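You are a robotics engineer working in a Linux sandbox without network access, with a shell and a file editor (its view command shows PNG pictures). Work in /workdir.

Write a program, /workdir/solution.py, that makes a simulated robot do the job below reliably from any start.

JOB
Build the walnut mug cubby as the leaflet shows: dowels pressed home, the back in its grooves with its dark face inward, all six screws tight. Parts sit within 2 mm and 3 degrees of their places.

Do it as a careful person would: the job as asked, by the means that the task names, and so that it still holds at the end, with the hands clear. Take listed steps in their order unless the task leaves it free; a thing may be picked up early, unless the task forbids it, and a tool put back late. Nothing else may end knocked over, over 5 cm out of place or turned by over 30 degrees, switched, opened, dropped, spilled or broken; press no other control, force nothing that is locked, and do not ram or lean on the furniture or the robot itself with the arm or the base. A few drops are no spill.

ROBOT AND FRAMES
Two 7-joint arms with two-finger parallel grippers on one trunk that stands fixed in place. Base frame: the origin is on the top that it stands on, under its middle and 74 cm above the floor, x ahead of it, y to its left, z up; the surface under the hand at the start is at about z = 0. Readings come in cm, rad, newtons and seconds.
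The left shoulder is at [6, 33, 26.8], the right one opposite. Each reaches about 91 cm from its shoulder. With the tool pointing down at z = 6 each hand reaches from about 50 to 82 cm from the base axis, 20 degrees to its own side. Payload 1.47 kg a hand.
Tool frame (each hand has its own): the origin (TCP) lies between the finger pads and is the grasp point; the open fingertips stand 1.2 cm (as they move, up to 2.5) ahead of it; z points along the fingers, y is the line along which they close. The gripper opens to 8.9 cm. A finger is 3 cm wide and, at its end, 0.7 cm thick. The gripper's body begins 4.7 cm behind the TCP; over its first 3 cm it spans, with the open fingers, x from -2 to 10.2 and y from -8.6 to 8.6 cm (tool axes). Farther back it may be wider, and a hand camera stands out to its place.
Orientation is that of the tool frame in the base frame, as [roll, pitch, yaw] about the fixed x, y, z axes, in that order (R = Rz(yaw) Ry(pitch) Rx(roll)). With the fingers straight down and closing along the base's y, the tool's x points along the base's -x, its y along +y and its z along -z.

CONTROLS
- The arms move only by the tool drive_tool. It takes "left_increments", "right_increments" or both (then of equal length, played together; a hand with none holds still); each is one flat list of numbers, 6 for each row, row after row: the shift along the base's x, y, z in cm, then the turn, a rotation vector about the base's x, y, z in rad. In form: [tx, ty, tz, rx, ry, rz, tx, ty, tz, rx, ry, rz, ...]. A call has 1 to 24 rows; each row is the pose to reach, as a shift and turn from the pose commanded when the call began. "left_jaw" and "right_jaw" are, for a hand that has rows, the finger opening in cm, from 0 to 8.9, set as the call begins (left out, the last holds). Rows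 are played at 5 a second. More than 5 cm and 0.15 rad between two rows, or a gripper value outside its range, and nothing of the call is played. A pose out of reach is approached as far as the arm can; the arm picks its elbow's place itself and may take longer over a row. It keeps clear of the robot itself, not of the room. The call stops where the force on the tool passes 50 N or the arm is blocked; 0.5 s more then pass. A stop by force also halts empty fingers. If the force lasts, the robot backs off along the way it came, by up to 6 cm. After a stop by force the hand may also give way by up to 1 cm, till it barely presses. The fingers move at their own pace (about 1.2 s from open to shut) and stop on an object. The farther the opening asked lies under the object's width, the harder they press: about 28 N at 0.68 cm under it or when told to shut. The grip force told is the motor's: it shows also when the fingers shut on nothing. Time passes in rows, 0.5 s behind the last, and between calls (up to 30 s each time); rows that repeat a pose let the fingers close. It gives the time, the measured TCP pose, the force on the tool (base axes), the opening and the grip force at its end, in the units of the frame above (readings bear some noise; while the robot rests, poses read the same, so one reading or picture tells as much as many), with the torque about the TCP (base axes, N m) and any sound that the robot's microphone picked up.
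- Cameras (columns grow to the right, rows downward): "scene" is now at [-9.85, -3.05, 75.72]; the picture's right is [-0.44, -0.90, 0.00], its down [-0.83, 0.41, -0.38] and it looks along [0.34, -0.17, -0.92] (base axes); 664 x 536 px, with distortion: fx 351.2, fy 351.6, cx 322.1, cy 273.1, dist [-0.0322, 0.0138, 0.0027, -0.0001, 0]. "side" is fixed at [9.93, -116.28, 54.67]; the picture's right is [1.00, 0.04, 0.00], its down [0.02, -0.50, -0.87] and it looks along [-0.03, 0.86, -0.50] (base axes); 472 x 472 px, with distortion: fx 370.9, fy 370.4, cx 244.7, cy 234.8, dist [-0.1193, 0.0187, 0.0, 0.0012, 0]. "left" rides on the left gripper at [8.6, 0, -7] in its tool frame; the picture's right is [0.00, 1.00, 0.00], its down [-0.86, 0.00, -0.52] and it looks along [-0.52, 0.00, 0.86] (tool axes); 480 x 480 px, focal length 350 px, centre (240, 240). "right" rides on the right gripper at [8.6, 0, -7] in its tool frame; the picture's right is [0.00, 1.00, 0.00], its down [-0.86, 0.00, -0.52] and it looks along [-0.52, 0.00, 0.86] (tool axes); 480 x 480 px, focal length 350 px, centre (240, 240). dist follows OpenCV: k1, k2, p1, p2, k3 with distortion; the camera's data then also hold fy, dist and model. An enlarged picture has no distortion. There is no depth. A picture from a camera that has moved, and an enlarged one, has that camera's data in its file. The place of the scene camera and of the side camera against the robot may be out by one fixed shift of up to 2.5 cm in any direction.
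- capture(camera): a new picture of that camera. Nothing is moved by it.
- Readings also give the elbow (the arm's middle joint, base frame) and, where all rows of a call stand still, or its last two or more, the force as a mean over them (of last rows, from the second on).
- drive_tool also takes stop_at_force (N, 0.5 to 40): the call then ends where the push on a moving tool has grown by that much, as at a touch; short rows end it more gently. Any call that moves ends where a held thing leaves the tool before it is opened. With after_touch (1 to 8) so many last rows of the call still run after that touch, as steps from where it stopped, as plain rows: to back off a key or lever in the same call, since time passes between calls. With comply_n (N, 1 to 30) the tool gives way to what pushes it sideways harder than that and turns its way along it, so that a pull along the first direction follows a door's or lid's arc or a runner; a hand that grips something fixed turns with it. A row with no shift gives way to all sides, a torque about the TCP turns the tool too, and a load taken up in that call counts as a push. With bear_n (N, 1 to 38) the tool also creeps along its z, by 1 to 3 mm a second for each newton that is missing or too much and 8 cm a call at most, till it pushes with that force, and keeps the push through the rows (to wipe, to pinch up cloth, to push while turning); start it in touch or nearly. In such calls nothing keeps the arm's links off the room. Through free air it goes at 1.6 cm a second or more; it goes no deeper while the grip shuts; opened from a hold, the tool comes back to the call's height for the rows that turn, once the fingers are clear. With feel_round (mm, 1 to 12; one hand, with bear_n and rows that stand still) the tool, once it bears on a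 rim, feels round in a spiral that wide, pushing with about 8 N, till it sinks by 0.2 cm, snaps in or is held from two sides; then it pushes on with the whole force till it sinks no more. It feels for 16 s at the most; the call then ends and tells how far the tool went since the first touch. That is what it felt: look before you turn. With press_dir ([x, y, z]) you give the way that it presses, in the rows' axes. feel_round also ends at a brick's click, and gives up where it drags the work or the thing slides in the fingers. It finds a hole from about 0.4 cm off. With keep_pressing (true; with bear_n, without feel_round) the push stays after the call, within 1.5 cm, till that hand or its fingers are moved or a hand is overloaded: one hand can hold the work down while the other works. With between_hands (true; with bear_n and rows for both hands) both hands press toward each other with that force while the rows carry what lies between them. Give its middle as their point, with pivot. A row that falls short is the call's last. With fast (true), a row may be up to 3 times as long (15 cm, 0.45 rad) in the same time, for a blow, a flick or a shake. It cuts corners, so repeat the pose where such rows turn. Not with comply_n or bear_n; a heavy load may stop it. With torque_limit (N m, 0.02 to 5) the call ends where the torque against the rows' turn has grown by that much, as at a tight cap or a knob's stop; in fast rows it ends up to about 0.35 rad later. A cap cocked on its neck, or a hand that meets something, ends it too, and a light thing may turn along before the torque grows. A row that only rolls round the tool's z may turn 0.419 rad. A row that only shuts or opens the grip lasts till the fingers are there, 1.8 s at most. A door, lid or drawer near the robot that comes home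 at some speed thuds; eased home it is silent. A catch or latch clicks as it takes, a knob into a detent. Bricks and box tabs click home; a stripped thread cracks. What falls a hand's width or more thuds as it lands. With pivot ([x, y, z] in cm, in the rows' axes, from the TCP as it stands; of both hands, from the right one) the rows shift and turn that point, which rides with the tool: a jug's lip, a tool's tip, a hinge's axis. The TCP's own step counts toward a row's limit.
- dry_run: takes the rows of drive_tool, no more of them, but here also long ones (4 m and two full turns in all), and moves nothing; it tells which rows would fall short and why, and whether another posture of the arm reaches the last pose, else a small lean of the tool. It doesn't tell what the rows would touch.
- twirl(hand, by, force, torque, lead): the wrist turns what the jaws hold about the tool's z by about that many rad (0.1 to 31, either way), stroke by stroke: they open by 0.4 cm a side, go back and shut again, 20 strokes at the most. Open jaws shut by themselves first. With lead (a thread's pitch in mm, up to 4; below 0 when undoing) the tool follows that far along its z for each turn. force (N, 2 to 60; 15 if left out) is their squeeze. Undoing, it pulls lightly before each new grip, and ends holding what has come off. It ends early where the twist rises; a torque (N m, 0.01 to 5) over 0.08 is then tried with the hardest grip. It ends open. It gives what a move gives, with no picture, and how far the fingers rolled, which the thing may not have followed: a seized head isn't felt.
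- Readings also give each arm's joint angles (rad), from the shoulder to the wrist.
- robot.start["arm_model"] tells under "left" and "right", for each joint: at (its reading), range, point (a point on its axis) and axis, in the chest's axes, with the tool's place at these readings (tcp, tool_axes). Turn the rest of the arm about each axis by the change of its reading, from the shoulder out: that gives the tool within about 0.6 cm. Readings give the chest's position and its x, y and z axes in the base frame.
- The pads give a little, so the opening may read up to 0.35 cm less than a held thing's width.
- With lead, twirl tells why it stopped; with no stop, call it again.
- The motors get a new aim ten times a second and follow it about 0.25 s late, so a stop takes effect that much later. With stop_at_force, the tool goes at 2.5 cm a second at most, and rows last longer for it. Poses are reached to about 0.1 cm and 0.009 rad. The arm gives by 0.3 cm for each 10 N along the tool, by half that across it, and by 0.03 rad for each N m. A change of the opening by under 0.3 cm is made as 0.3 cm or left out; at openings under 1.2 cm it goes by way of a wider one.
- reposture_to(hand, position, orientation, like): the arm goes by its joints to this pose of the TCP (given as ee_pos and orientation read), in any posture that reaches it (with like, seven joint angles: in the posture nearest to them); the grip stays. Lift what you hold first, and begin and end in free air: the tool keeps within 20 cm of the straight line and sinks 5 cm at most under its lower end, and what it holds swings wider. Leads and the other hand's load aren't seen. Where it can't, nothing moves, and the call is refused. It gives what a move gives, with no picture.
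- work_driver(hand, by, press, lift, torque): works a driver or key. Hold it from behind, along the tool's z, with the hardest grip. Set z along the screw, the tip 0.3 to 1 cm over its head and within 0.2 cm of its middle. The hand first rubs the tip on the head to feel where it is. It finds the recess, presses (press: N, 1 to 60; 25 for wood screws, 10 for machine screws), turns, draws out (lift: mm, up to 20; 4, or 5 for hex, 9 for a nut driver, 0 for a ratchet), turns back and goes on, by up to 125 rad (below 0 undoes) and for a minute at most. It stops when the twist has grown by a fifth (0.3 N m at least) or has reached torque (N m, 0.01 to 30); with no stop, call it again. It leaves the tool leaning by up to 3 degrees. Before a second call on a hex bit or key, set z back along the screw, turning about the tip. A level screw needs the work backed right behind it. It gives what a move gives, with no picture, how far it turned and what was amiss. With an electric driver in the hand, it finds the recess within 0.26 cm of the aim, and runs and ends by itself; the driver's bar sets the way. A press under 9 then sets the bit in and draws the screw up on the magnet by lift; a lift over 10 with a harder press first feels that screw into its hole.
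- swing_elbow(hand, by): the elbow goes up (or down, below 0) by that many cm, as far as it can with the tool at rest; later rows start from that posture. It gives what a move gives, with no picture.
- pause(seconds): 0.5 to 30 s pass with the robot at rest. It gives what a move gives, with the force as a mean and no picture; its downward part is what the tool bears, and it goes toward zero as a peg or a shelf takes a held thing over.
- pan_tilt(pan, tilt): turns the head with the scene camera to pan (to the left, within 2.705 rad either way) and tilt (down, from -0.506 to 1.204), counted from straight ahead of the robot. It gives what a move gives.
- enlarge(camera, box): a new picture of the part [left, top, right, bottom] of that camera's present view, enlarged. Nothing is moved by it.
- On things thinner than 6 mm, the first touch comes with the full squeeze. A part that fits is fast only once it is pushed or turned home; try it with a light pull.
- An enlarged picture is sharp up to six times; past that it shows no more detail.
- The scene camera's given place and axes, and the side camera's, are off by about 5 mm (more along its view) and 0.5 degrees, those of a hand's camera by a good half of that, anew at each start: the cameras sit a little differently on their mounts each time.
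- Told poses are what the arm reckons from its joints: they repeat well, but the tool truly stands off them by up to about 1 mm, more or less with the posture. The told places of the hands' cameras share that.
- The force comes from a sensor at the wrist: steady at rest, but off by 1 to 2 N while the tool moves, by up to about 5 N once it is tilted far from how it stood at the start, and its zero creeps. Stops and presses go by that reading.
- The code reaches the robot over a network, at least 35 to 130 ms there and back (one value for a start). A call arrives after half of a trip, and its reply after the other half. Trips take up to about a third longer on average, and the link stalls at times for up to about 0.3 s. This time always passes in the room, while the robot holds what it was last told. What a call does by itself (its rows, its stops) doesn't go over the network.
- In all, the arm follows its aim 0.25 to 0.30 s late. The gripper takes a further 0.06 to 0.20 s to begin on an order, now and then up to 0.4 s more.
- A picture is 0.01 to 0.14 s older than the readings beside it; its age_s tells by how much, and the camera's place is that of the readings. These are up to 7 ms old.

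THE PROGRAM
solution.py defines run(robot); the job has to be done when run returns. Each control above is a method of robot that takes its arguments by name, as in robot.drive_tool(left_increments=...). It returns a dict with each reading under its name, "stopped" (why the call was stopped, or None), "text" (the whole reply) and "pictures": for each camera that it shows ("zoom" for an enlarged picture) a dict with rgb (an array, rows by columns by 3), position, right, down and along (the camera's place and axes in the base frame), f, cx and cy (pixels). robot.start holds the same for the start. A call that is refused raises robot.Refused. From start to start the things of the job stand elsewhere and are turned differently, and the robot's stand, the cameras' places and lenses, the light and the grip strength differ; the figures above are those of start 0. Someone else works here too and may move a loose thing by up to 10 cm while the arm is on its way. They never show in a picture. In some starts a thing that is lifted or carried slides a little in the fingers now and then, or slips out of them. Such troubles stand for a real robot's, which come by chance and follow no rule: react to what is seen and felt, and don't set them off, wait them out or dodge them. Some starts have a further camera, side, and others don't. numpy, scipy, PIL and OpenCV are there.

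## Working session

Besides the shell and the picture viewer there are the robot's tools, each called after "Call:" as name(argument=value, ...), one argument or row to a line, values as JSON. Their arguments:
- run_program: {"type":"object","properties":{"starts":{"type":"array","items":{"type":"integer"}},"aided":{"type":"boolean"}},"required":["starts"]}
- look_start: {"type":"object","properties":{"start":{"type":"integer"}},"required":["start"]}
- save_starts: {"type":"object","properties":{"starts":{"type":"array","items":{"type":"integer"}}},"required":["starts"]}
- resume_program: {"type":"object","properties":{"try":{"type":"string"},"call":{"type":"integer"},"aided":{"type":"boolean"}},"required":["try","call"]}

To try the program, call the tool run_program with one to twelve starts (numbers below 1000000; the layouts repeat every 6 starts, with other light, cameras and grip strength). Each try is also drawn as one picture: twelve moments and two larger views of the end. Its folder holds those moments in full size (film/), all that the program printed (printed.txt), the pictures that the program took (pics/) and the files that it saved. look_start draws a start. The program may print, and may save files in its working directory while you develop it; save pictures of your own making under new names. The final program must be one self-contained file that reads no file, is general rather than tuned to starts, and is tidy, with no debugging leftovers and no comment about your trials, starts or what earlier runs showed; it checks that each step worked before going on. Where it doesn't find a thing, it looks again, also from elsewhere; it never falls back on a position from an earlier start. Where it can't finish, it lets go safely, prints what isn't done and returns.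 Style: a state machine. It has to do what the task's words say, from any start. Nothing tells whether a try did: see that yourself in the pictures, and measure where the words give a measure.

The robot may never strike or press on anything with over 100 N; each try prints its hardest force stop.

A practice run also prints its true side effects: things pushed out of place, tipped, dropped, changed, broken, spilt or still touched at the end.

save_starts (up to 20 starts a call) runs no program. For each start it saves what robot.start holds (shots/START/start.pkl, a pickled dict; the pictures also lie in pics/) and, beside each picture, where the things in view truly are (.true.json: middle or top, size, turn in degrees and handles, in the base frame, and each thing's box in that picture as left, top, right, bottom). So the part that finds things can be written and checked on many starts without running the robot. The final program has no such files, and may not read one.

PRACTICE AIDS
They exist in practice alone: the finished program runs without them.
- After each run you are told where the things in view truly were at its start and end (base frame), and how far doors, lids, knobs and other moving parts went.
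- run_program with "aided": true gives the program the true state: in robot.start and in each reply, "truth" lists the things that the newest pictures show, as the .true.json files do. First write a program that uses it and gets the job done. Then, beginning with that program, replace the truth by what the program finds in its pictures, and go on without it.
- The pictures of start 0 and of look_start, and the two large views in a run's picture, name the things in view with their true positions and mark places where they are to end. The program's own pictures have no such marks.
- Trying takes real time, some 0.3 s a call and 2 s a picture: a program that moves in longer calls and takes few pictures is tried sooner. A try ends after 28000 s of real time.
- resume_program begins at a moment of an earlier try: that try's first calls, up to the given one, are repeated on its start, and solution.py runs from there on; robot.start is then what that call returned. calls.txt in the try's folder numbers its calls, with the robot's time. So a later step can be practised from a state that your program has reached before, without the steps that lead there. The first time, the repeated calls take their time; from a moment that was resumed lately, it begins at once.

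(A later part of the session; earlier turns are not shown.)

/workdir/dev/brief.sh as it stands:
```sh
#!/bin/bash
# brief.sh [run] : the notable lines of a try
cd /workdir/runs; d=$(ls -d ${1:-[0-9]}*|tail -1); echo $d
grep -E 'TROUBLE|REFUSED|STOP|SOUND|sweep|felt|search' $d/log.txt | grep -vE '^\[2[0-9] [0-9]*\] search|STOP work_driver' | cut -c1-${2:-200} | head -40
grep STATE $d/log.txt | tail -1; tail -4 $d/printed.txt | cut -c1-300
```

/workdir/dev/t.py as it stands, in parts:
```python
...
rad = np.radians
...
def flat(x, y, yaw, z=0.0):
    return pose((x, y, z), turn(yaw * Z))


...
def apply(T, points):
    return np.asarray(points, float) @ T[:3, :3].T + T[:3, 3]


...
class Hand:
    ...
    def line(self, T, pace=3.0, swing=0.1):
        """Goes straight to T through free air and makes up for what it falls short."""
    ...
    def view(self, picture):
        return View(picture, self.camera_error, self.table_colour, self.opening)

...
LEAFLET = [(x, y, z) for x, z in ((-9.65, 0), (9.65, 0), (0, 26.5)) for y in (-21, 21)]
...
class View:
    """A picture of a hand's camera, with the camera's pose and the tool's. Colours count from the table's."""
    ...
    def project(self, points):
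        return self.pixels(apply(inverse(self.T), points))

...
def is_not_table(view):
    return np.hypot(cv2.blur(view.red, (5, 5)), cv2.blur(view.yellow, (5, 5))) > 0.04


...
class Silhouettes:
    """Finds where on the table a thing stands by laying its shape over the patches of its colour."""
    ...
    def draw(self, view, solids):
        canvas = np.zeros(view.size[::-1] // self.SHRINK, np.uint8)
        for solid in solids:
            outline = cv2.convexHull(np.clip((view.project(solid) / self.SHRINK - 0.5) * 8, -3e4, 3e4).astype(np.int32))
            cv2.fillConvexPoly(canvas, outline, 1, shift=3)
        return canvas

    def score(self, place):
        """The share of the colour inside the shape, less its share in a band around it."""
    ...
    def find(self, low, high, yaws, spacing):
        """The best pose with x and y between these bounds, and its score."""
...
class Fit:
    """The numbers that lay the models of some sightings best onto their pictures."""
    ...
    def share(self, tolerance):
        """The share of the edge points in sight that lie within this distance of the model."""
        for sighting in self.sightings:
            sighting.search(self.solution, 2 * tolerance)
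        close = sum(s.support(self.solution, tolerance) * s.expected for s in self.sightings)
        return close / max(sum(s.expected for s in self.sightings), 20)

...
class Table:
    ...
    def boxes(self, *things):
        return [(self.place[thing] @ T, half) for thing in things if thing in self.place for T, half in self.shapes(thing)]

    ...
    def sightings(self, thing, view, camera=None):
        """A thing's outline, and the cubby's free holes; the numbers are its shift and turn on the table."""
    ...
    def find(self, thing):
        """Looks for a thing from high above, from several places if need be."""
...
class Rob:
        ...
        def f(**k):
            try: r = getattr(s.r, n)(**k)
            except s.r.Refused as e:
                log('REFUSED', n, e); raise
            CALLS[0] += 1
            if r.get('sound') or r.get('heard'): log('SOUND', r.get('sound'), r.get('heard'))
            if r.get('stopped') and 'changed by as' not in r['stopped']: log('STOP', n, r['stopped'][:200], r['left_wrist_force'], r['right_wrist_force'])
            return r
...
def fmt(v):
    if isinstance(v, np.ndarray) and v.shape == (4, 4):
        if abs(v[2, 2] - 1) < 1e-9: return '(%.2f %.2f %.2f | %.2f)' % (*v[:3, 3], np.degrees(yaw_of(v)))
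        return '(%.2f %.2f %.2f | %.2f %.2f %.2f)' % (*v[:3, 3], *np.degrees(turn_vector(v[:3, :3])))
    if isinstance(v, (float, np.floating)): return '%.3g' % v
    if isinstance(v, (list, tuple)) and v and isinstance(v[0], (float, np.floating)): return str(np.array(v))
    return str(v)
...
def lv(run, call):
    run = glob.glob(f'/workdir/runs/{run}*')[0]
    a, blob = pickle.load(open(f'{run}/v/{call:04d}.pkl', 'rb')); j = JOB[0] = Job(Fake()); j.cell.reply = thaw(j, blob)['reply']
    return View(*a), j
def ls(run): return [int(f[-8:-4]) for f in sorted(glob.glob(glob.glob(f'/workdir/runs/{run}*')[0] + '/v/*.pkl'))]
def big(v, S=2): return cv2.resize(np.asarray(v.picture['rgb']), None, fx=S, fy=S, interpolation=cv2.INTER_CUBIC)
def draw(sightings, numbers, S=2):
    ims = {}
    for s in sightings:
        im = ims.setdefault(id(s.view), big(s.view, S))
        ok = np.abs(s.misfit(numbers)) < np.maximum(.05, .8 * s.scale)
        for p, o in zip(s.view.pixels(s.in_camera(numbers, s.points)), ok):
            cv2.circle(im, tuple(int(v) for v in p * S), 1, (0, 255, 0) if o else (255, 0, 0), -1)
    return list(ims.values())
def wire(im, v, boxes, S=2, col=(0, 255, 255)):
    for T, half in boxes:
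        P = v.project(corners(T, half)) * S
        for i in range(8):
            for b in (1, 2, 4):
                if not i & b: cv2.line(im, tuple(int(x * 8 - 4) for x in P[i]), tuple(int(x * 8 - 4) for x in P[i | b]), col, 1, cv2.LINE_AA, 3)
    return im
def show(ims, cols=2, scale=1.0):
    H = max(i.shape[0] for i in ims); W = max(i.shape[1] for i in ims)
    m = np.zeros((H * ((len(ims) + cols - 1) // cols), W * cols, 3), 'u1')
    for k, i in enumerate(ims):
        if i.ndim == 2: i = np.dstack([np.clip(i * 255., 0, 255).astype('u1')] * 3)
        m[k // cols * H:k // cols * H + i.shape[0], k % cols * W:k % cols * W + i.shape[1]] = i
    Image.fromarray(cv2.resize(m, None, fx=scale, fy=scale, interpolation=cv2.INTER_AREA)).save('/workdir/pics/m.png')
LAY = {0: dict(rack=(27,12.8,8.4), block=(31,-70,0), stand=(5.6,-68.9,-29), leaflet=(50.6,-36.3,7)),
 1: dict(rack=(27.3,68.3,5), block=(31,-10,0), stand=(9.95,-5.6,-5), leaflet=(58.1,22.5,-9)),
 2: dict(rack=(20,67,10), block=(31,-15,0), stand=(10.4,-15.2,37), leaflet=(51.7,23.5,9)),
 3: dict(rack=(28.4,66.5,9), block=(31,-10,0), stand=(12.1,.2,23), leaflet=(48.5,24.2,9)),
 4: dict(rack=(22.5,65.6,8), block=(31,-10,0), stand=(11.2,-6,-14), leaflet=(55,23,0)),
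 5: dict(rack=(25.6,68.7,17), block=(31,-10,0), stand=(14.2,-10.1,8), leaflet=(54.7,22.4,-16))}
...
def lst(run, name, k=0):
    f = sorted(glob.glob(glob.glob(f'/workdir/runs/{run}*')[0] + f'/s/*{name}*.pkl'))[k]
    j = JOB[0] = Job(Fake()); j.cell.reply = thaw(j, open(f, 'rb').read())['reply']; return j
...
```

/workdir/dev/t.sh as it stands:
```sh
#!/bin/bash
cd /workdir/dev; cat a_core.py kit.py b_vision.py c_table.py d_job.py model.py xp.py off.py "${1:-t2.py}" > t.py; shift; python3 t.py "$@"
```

Call:
run_program(
  starts=[15],
)

```text
start 15: the program ran to its end; ended at 2038 s after 1000 calls; force stops 0; side effects: none; picture: runs/061_start15/film.png
truly, at the start (base frame, cm): cubby bottom middle [21.6, 31.3, 0.8], turned -94.0 degrees; cubby side middle [27.6, 71.5, 8.3], turned 9.0 degrees; cubby side middle [29.3, 60.6, 8.3], turned 9.0 degrees; cubby divider middle [28.5, 66.0, 7.7], turned 9.0 degrees; cubby back middle [30.2, 55.4, 10.5], turned 9.0 degrees; cubby top middle [26.7, 77.4, 8.3], turned 9.0 degrees; wooden dowel middle [12.5, -4.5, 3.0], turned -67.0 degrees; wooden dowel middle [13.7, -7.3, 3.0], turned -67.0 degrees; cross screwdriver middle [31.0, -5.9, 10.1], turned -90.0 degrees; electric cross screwdriver middle [30.9, -14.3, 15.9], turned -90.0 degrees; leaflet middle [48.5, 24.2, 13.3], turned -81.0 degrees; way bar (green end pushed in: it drives in; red: o middle [30.4, -14.3, 10.8], slid to 0.5 (shut -0.5, open 0.5); tool block middle [31.0, -10.0, 3.5], turned -90.0 degrees; board holder middle [28.4, 66.5, 2.0], turned -81.0 degrees; screw stand middle [12.1, 0.2, 1.6], turned -67.0 degrees
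truly, at the end (base frame, cm): cubby bottom middle [28.5, 24.5, 0.8], turned -88.0 degrees; cubby side middle [28.0, 40.7, 10.8], turned -106.0 degrees; cubby side middle [28.9, 8.3, 10.8], turned -115.0 degrees; cubby divider middle [27.8, 24.5, 10.8], turned 145.0 degrees; cubby back middle [35.0, 24.6, 10.7], turned -88.0 degrees; cubby top middle [28.5, 24.5, 20.7], turned -88.0 degrees
truly, parts that move: way bar (green end pushed in: it drives in; red: o slides from -5 (shut) to 5 (open) mm: 5 at the start, 5 to 5 on the way, 5 at the end; electric cross screwdriver shaft turns from 0 (shut) to 360 (open) degrees: -0 at the start, -23664.1 to -0 on the way, -23664.1 at the end
fetch_screw: the stand is not to be seen
fetch_screw: the stand is not to be seen
fetch_screw: the stand is not to be seen
fetch_screw: the stand is not to be seen
fetch_screw: the stand is not to be seen
Not done: 0 dowels, 1 screws, parts []
```

```bash
cd /workdir/dev; ./brief.sh
```

```text
061_start15
[33 45] search rack (27.97 66.25 0.00 | 9.22) 0.866
[33 45] search cubby (21.50 31.00 0.00 | -4.63) 0.923
[33 45] search driver (30.94 -14.38 0.00 | 0.00) 0.565
[33 45] search block (30.91 -10.50 0.00 | 0.00) 0.828
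[33 45] search stand (12.16 0.31 0.00 | 23.39) 0.739
[33 45] search leaflet (52.62 24.75 0.00 | 5.11) 0.471
[51 88] search cubby (28.25 24.24 0.00 | -0.77) 0.935
[874 1744] search stand (21.54 16.61 0.00 | 7.55) 0.359
[877 1747] search stand (24.98 16.46 0.00 | 9.44) 0.357
[880 1751] search stand (20.76 7.24 0.00 | -69.44) 0.19
[880 1751] TROUBLE fetch_screw the stand is not to be seen None
[938 1951] search stand (21.92 16.45 0.00 | 10.38) 0.396
[941 1954] search stand (24.73 16.45 0.00 | 7.55) 0.336
[944 1958] search stand (20.36 8.01 0.00 | 105.10) 0.201
[944 1958] TROUBLE fetch_screw the stand is not to be seen None
[950 1968] search stand (22.23 15.82 0.00 | 15.10) 0.38
[953 1972] search stand (25.05 16.13 0.00 | 9.44) 0.311
[956 1976] search stand (20.98 7.38 0.00 | 108.87) 0.204
[956 1976] TROUBLE fetch_screw the stand is not to be seen None
[962 1985] search stand (22.08 16.76 0.00 | 11.32) 0.373
[965 1988] search stand (24.11 16.76 0.00 | -0.94) 0.342
[968 1992] search stand (20.36 7.70 0.00 | 106.04) 0.193
[968 1992] TROUBLE fetch_screw the stand is not to be seen None
[974 2001] search stand (20.98 16.92 0.00 | 3.77) 0.35
[977 2005] search stand (25.36 16.29 0.00 | 6.61) 0.335
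[980 2008] search stand (20.67 7.23 0.00 | 109.82) 0.211
[980 2008] TROUBLE fetch_screw the stand is not to be seen None
[980 2008] STATE fetch_screw top [ 3.5  0.  21.5] real 1294
fetch_screw: the stand is not to be seen
fetch_screw: the stand is not to be seen
fetch_screw: the stand is not to be seen
Not done: 0 dowels, 1 screws, parts []
```

```bash
cd /workdir/dev; grep -n "" ../runs/061*/log.txt | grep -A200 "STATE fetch_driver" | cut -d: -f2- | cut -c1-200 | grep -v "search stand" | head -150; grep -E "site|calibration" ../runs/061*/log.txt | cut -c1-200
```

```text
[762 1328] STATE fetch_driver top [-4.8 16.2 21.5] real 808
[767 1334] track block [0.023 0.423 0.199] share 1 [1.] doubt [0.023 0.028 0.003]
[771 1339] driver [ 30.751 -14.318] [4.14  4.115] 89.8
[776 1348] STATE gauge_bit top [-4.8 16.2 21.5] real 818
[779 1352] bit at [-0.017  0.    18.73 ] bar [  0.691 -14.819]
[779 1352] bit 0.396 [-0.001 -0.077]
[779 1352] spot [-0.12   0.014] 0.875 16
[779 1352] tip [ 0.314  0.007 18.73 ] (-0.01 -4.13 0.00 | -0.89)
[780 1354] STATE fetch_screw top [-4.8 16.2 21.5] real 822
[784 1361] track stand [ 0.029 -0.01   0.054] share 1 [1.] doubt [0.079 0.034 0.011]
[786 1362] bit at [ 0.329  0.01  18.73 ] bar [  0.699 -14.862]
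[786 1362] spot [0.052 0.131] 0.938 16
[786 1362] bit 0.164 [ 0.    -0.076]
[788 1406] worked None bit at [16.439 -5.949  5.708]
[793 1411] bit at [ 0.311  0.057 18.73 ] bar [  0.786 -14.866]
[793 1411] shank 0.269
[793 1411] picked 0.00759
[793 1411] STATE drive_screw top [-4.8 16.2 21.5] real 863
[800 1423] track cubby [0.085 0.063 0.269] share 0.968 [0.967 0.953] doubt [0.016 0.012 0.001]
[802 1424] bit at [ 0.31   0.072 18.73 ] bar [  0.831 -14.865]
[802 1424] shank 0.16
[804 1426] STOP work_driver the driver has come to a stand: the screw is home, or wants a harder push [ 0.5  1.3 -3. ] [ 0.2  0.6 -0.1]
[804 1458] worked the driver has come to a stand: the screw is home, or wants a harder push bit at [23.3   40.51  21.459]
[805 1460] STATE check_screw top [-4.8 16.2 21.5] real 906
[807 1461] bit at [ 0.282  0.073 18.73 ] bar [  0.836 -14.783]
[807 1461] shank 0.00242
[807 1461] spot [-0.012 -0.012] 1 16
[807 1461] STATE fetch_screw top [ 3.5 16.2 21.5] real 908
[815 1474] track stand [0.061 0.18  0.369] share 0.989 [0.968] doubt [0.018 0.027 0.004]
[817 1475] bit at [ 0.282  0.025 19.349] bar [  0.689 -15.814]
[817 1475] spot [ 0.016 -0.022] 1 16
[817 1475] bit 0.233 [-0.002 -0.071]
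[820 1558] worked None bit at [11.452 -1.924  5.545]
[825 1563] bit at [ 0.173 -0.023 19.349] bar [  0.596 -15.581]
[825 1563] shank 0.26
[825 1563] picked -0.155
[825 1563] STATE drive_screw top [ 3.5 16.2 21.5] real 971
[832 1574] track cubby [-0.051 -0.023  0.012] share 0.705 [0.635 1.   ] doubt [0.016 0.015 0.002]
[834 1575] bit at [ 0.236 -0.029 19.193] bar [  0.577 -15.619]
[834 1575] shank 0.16
[836 1576] STOP work_driver the driver has come to a stand: the screw is home, or wants a harder push [ 0.9  1.4 -3. ] [ 0.4  0.6 -0.2]
[836 1622] worked the driver has come to a stand: the screw is home, or wants a harder push bit at [31.555 40.647 21.406]
[837 1624] STATE check_screw top [ 3.5 16.2 21.5] real 1021
[839 1625] bit at [ 0.27  -0.124 19.193] bar [  0.29  -15.715]
[839 1625] shank -0.00163
[839 1625] spot [0.016 0.007] 1 16
[839 1625] STATE fetch_screw top [ -4.8 -16.2  21.5] real 1022
[845 1636] track stand [ 0.037 -0.163  0.612] share 1 [1.] doubt [0.038 0.028 0.006]
[847 1637] bit at [ 0.267 -0.117 19.193] bar [  0.311 -15.706]
[847 1637] spot [ 0.024 -0.003] 1 16
[847 1637] bit 0.236 [-0.003 -0.072]
[850 1684] worked None bit at [15.329 -3.303  5.761]
[853 1688] bit at [ 0.242 -0.091 19.193] bar [  0.405 -15.629]
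[853 1688] shank 0.258
[853 1688] picked 0.061
[853 1688] STATE drive_screw top [ -4.8 -16.2  21.5] real 1061
[858 1694] track cubby [-0.016 -0.019 -0.069] share 0.955 [0.976 0.844] doubt [0.011 0.013 0.001]
[860 1696] bit at [ 0.248 -0.093 19.193] bar [  0.398 -15.645]
[860 1696] shank 0.141
[864 1699] STOP work_driver the driver has come to a stand: the screw is home, or wants a harder push [ 0.8  1.5 -2.8] [0.5 0.9 0. ]
[864 1730] worked the driver has come to a stand: the screw is home, or wants a harder push bit at [24.2    8.025 21.427]
[865 1732] STATE check_screw top [ -4.8 -16.2  21.5] real 1096
[867 1733] bit at [ 0.196 -0.096 19.193] bar [  0.389 -15.496]
[867 1733] shank -0.03
[867 1733] spot [-0.04   0.008] 1 16
[867 1733] STATE fetch_screw top [  3.5 -16.2  21.5] real 1098
[871 1739] track stand [-0.044  0.    -0.24 ] share 1 [1.] doubt [0.015 0.5   0.003]
[874 1744] track stand [0. 0. 0.] share 0 [0.] doubt [0.5  0.5  0.03]
[877 1747] track stand [0. 0. 0.] share 0 [0.] doubt [0.5  0.5  0.03]
[880 1751] track stand [0. 0. 0.] share 0.05 [0.] doubt [0.5  0.5  0.03]
[880 1751] TROUBLE fetch_screw the stand is not to be seen None
[880 1751] STATE fetch_screw top [  3.5 -16.2  21.5] real 1112
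[883 1757] track stand [-0.043  0.065 -0.261] share 0.951 [0.951] doubt [0.024 0.052 0.003]
[885 1758] bit at [ 0.173 -0.102 19.193] bar [  0.373 -15.431]
[885 1758] spot [0.014 0.015] 1 16
[885 1758] bit 0.232 [-0.003 -0.071]
[887 1802] worked None bit at [11.592  5.034  5.836]
[890 1806] bit at [ 0.192 -0.086 19.193] bar [  0.453 -15.486]
[890 1806] shank 0.26
[890 1806] picked 0.136
[890 1806] STATE drive_screw top [  3.5 -16.2  21.5] real 1145
[895 1813] track cubby [-0.034 -0.035 -0.019] share 0.878 [0.874 0.906] doubt [0.018 0.021 0.001]
[897 1815] bit at [ 0.192 -0.027 19.802] bar [  0.631 -16.501]
[897 1815] shank 0.129
[899 1816] STOP work_driver the driver has come to a stand: the screw is home, or wants a harder push [ 0.5  1.5 -2.7] [ 0.3  1.  -0.3]
[899 1845] worked the driver has come to a stand: the screw is home, or wants a harder push bit at [32.517  8.341 21.347]
[901 1848] STATE check_screw top [  3.5 -16.2  21.5] real 1180
[903 1849] bit at [ 0.103 -0.046 19.802] bar [  0.572 -16.247]
[903 1849] shank 0.00956
[903 1849] spot [0.009 0.027] 1 16
[903 1849] STATE fetch_screw top [-4.8  0.  21.5] real 1181
[908 1856] track stand [0.023 0.103 0.019] share 1 [1.] doubt [0.025 0.033 0.004]
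[910 1858] bit at [ 0.088 -0.04  19.802] bar [  0.59  -16.205]
[910 1858] spot [0.003 0.009] 1 16
[910 1858] bit 0.307 [-0.002 -0.067]
[912 1887] worked None bit at [10.535  7.743  5.548]
[915 1890] bit at [ 0.092 -0.012 19.802] bar [  0.643 -16.248]
[915 1890] shank 0.0852
[915 1890] picked -0.152
[915 1890] STATE drive_screw top [-4.8  0.  21.5] real 1203
[921 1897] track cubby [ 0.044  0.023 -0.043] share 0.952 [0.962 0.875] doubt [0.011 0.022 0.001]
[923 1899] bit at [ 0.157 -0.017 19.65 ] bar [  0.629 -16.295]
[923 1899] shank 0.183
[926 1901] STOP work_driver the driver has come to a stand: the screw is home, or wants a harder push [ 1.1  1.2 -3.2] [ 0.5  0.5 -0.1]
[926 1934] worked the driver has come to a stand: the screw is home, or wants a harder push bit at [23.802 24.221 21.41 ]
[927 1936] STATE check_screw top [-4.8  0.  21.5] real 1237
[929 1937] bit at [ 0.118 -0.012 19.65 ] bar [  0.645 -16.184]
[929 1937] shank -0.0159
[929 1937] spot [0.029 0.009] 1 16
[929 1937] STATE fetch_screw top [ 3.5  0.  21.5] real 1238
[935 1946] track stand [-0.006 -0.011  0.055] share 1 [1.] doubt [0.013 0.326 0.003]
[938 1951] track stand [-0.    -0.057 -0.053] share 0.25 [1.] doubt [0.5   0.101 0.029]
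[941 1954] track stand [0. 0. 0.] share 0 [0.] doubt [0.5  0.5  0.03]
[944 1958] track stand [0. 0. 0.] share 0 [0.] doubt [0.5  0.5  0.03]
[944 1958] TROUBLE fetch_screw the stand is not to be seen None
[944 1958] STATE fetch_screw top [ 3.5  0.  21.5] real 1254
[947 1963] track stand [0.006 0.    0.013] share 1 [1.] doubt [0.014 0.5   0.003]
[950 1968] track stand [0. 0. 0.] share 0 [0.] doubt [0.5  0.5  0.03]
[953 1972] track stand [0. 0. 0.] share 0 [0.] doubt [0.5  0.5  0.03]
[956 1976] track stand [0. 0. 0.] share 0 [0.] doubt [0.5  0.5  0.03]
[956 1976] TROUBLE fetch_screw the stand is not to be seen None
[956 1976] STATE fetch_screw top [ 3.5  0.  21.5] real 1267
[959 1980] track stand [0.018 0.    0.031] share 1 [1.] doubt [0.014 0.5   0.003]
[962 1985] track stand [0. 0. 0.] share 0 [0.] doubt [0.5  0.5  0.03]
[965 1988] track stand [0. 0. 0.] share 0 [0.] doubt [0.5  0.5  0.03]
[968 1992] track stand [0. 0. 0.] share 0 [0.] doubt [0.5  0.5  0.03]
[968 1992] TROUBLE fetch_screw the stand is not to be seen None
[968 1992] STATE fetch_screw top [ 3.5  0.  21.5] real 1280
[971 1997] track stand [-0.017 -0.     0.003] share 1 [1.] doubt [0.014 0.5   0.003]
[974 2001] track stand [ 0.    -0.073  0.029] share 0.1 [1.] doubt [0.5   0.139 0.03 ]
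[977 2005] track stand [0. 0. 0.] share 0 [0.] doubt [0.5  0.5  0.03]
[980 2008] track stand [0. 0. 0.] share 0 [0.] doubt [0.5  0.5  0.03]
[980 2008] TROUBLE fetch_screw the stand is not to be seen None
[980 2008] STATE fetch_screw top [ 3.5  0.  21.5] real 1294
[983 2012] track block [-0.015  0.12  -0.064] share 0.918 [0.918] doubt [0.016 0.02  0.003]
[985 2013] bit at [ 0.061 -0.012 19.65 ] bar [  0.644 -16.023]
[988 2016] bit at [ 0.057 -0.02  19.65 ] bar [  0.618 -16.012]
[988 2016] bit 0.404 [-0.002 -0.065]
[988 2016] spot [-0.012 -0.141] 0.812 16
[990 2022] holstered [ 0.007 -0.015 -0.01 ] [ 1.6  1.3 -1.5]
[995 2028] driver [ 30.956 -14.626] [4.133 4.126] 89.2
[40 67] site (28.50 24.00 0.00 | 4.00) cubby (21.25 30.99 0.00 | -4.36) [10.072  8.983 11.284]
[51 88] site (28.50 24.00 0.00 | 4.00) cubby (28.43 24.21 0.00 | 0.19) [0.22  0.698 0.824]
[65 109] site (28.50 24.00 0.00 | 4.00) cubby (28.97 23.78 0.00 | 2.02) [0.523 0.876 0.261]
[84 134] site (28.50 24.00 0.00 | 4.00) cubby (28.99 23.78 0.00 | 2.04) [0.539 0.89  0.266]
[98 153] calibration [ 0.329  0.245 -0.    -0.079 -0.151 -0.149  0.003 -0.002  0.   ] [0.991 1.    0.639 1.    1.    0.979 0.996 0.865] [0.023 0.024 0.004 0.059 0.043 0.026 0.001 0.002 0.004]
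```

```bash
cd /workdir/dev; cat > t2.py <<'E'
print(ls('061')[-45:])
ims=[]
for c in [c for c in ls('061') if 860<c<=880]:
    v,j=lv('061',c); S=j.sightings('stand',v); f=Fit(S,(0.5,0.5,0.03),1.0); print(c,f.numbers,f.doubt,f.share(.1),S[0].expected)
    ims+=[wire(draw(S,f.solution)[0],v,j.boxes('stand'))]
show(ims[-4:],2,0.7)
E
./t.sh t2.py
```

```text
[832, 834, 839, 845, 847, 853, 858, 860, 867, 871, 874, 877, 880, 883, 885, 890, 895, 897, 903, 908, 910, 915, 921, 923, 929, 935, 938, 941, 944, 947, 950, 953, 956, 959, 962, 965, 968, 971, 974, 977, 980, 983, 985, 988, 995]
867 [0. 0. 0.] [0.5  0.5  0.03] 0.0 0
871 [-0.044  0.    -0.004] [0.015 0.5   0.003] 1.0 78
874 [0. 0. 0.] [0.5  0.5  0.03] 0.0 1
877 [0. 0. 0.] [0.5  0.5  0.03] 0.0 0
880 [0. 0. 0.] [0.5  0.5  0.03] 0.05 1
```

View /workdir/pics/m.png

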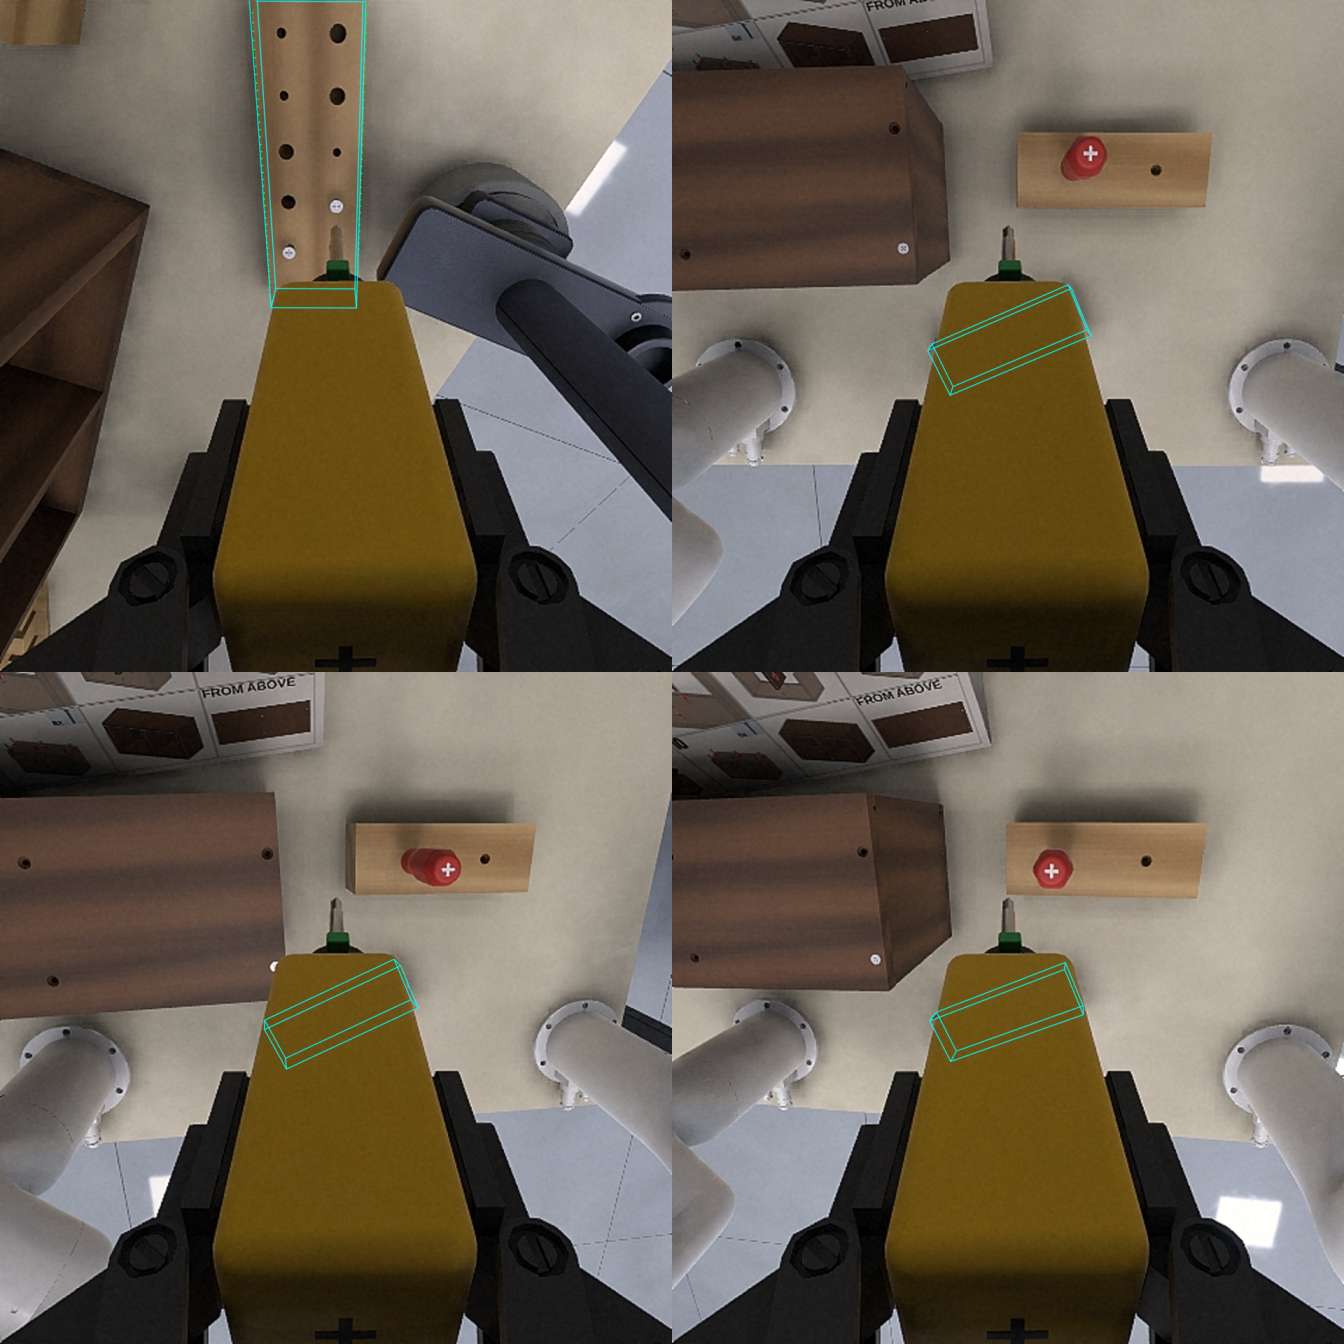

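```bash
cd /workdir/dev; cat > t2.py <<'E'
ims=[]
for run,k in (('061',3),('057',2),('055',1)):
    calls=ls(run)[:5]; j2=lst(run,'square_up'); vs=[]
    for c in calls:
        v,_=lv(run,c); h=min(j2.cell.hands,key=lambda h:abs(h.base[1]-(33 if c in (calls[0],calls[4]) else -33))); vs.append(View(v.picture,np.eye(4),h.table_colour,8.9))
    for v in (vs[4],vs[1]):
        im=big(v,1); x,y,a=LAY[k]['leaflet']
        for T,col in ((flat(x,y,rad(a)),(0,255,0)),(j2.place['leaflet'],(255,0,0))):
            P=v.project(apply(T,LEAFLET)).astype(int)
            for a_,b_ in ((0,1),(2,3),(4,5),(0,4),(1,5),(2,4),(3,5)): cv2.line(im,tuple(map(int,P[a_])),tuple(map(int,P[b_])),col,1)
        ims+=[im,is_not_table(v).astype(float)]
show(ims,4,0.85)
E
./t.sh t2.py
```

```text
(no output)
```

View /workdir/pics/m.png

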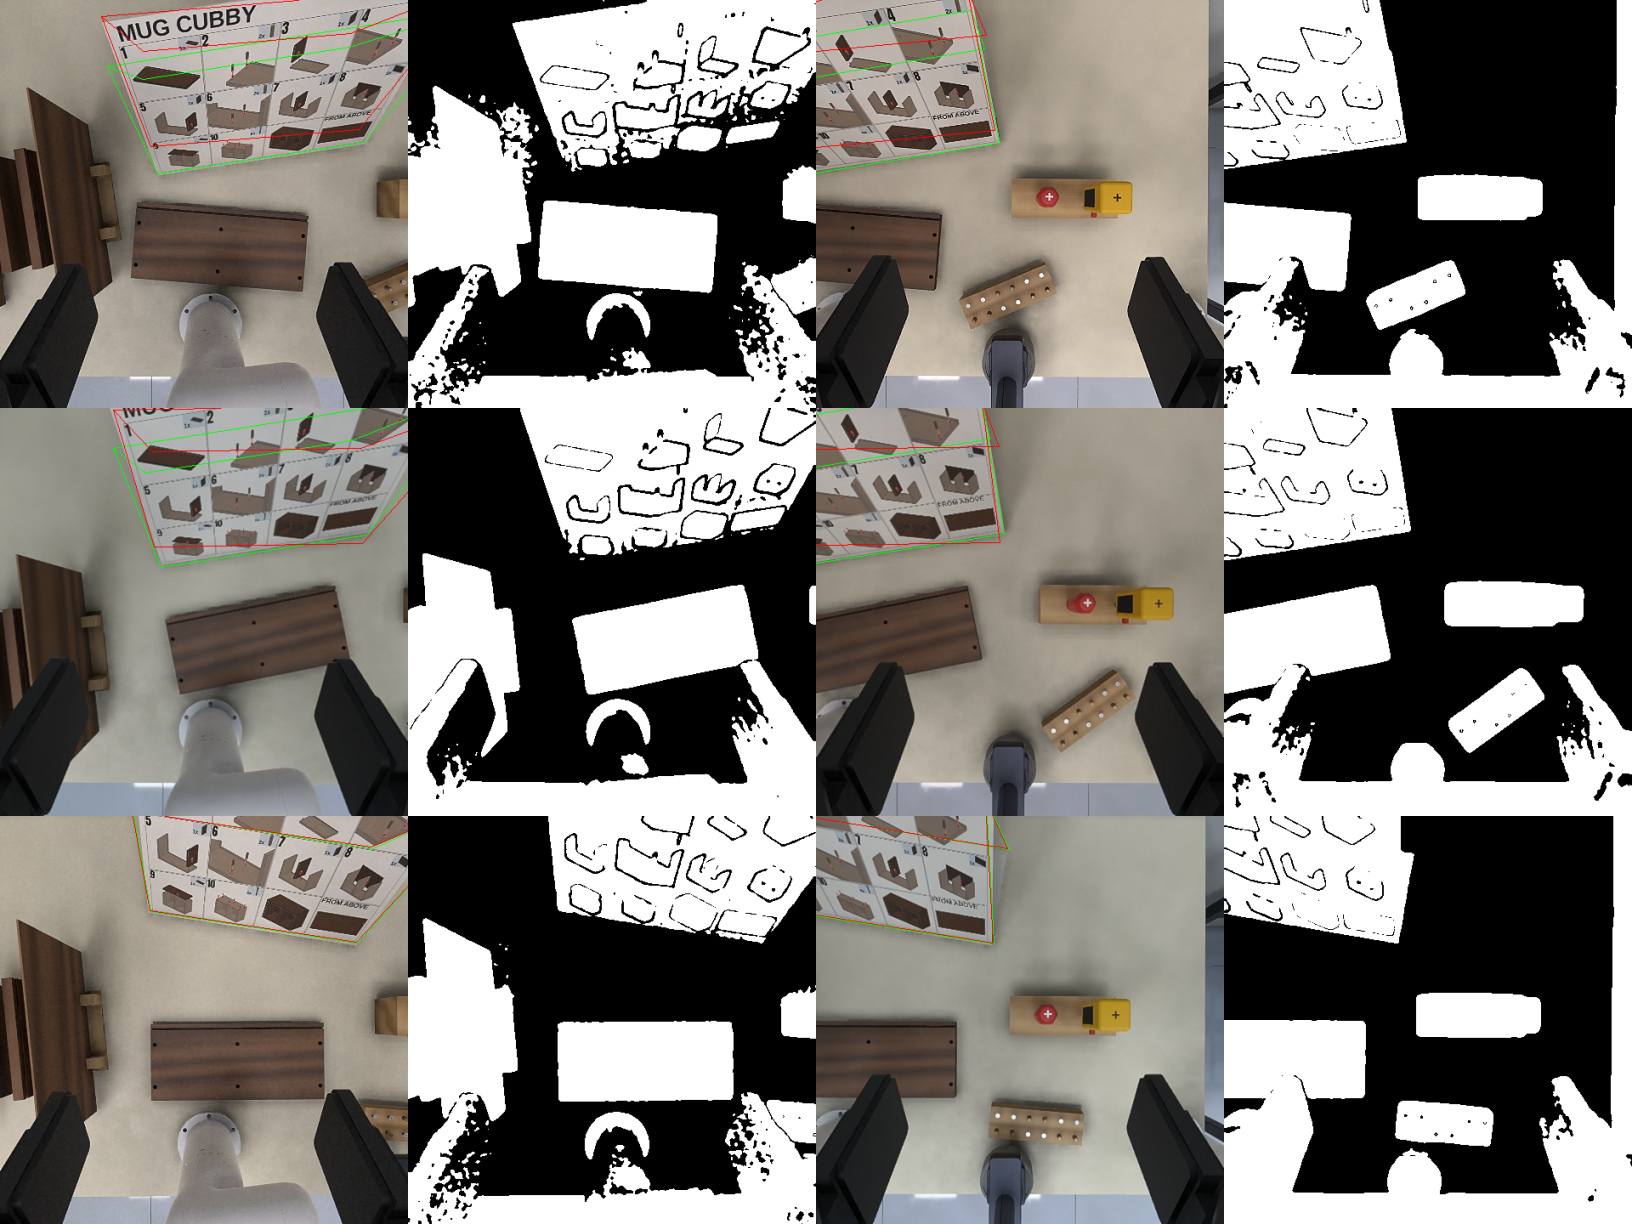

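```bash
cd /workdir/dev; cat > t2.py <<'E'
ims=[]
def not_table(view): return ndimage.binary_closing(np.hypot(cv2.blur(view.red, (5, 5)), cv2.blur(view.yellow, (5, 5))) > 0.035,np.ones((3,3)),4,border_value=1)
sets=[]
for run,k in (('061',3),('059',3),('057',2),('055',1),('056',2)):
    calls=ls(run)[:5]; j2=lst(run,'square_up'); vs=[]
    for c in calls:
        v,_=lv(run,c); h=min(j2.cell.hands,key=lambda h:abs(h.base[1]-(33 if c in (calls[0],calls[4]) else -33))); vs.append(View(v.picture,np.eye(4),h.table_colour,8.9))
    sets.append((vs,j2,k))
for ridge,back in ((4,9.65),(7,9.65),(9.3,9.65)):
  L=[(x, y, z) for x, z in ((-9.65, 0), (back, 0), (ridge, 26.5)) for y in (-21, 21)]
  for vs,j2,k in sets:
    S=Silhouettes(vs,not_table,[L],j2.boxes('rack','driver')); x,y,a=LAY[k]['leaflet']
    T,sc=S.find((38,-60),(72,60),rad((-20,0,20)),6.0)
    print(ridge,k,fmt(T),round(sc,2),(x,y,a),round(S.score((x,y,rad(a))),2))
E
./t.sh t2.py
```

```text
4 3 (49.06 24.00 0.00 | 8.38) 0.75 (48.5, 24.2, 9) 0.68
4 3 (49.06 24.00 0.00 | 8.37) 0.76 (48.5, 24.2, 9) 0.7
4 2 (52.25 23.44 0.00 | 7.91) 0.89 (51.7, 23.5, 9) 0.85
4 1 (58.06 22.69 0.00 | -8.83) 0.96 (58.1, 22.5, -9) 0.95
4 2 (52.06 23.44 0.00 | 8.83) 0.91 (51.7, 23.5, 9) 0.89
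7 3 (48.69 24.00 0.00 | 7.91) 0.77 (48.5, 24.2, 9) 0.75
7 3 (48.69 24.00 0.00 | 8.83) 0.8 (48.5, 24.2, 9) 0.79
7 2 (52.06 23.25 0.00 | 8.84) 0.89 (51.7, 23.5, 9) 0.87
7 1 (58.06 22.69 0.00 | -9.31) 0.94 (58.1, 22.5, -9) 0.93
7 2 (51.88 23.44 0.00 | 10.24) 0.9 (51.7, 23.5, 9) 0.9
9.3 3 (48.31 24.00 0.00 | 7.90) 0.76 (48.5, 24.2, 9) 0.75
9.3 3 (48.50 24.38 0.00 | 8.84) 0.8 (48.5, 24.2, 9) 0.79
9.3 2 (51.50 23.25 0.00 | 9.30) 0.86 (51.7, 23.5, 9) 0.85
9.3 1 (57.69 22.88 0.00 | -10.70) 0.92 (58.1, 22.5, -9) 0.91
9.3 2 (51.12 23.25 0.00 | 11.62) 0.87 (51.7, 23.5, 9) 0.86
```

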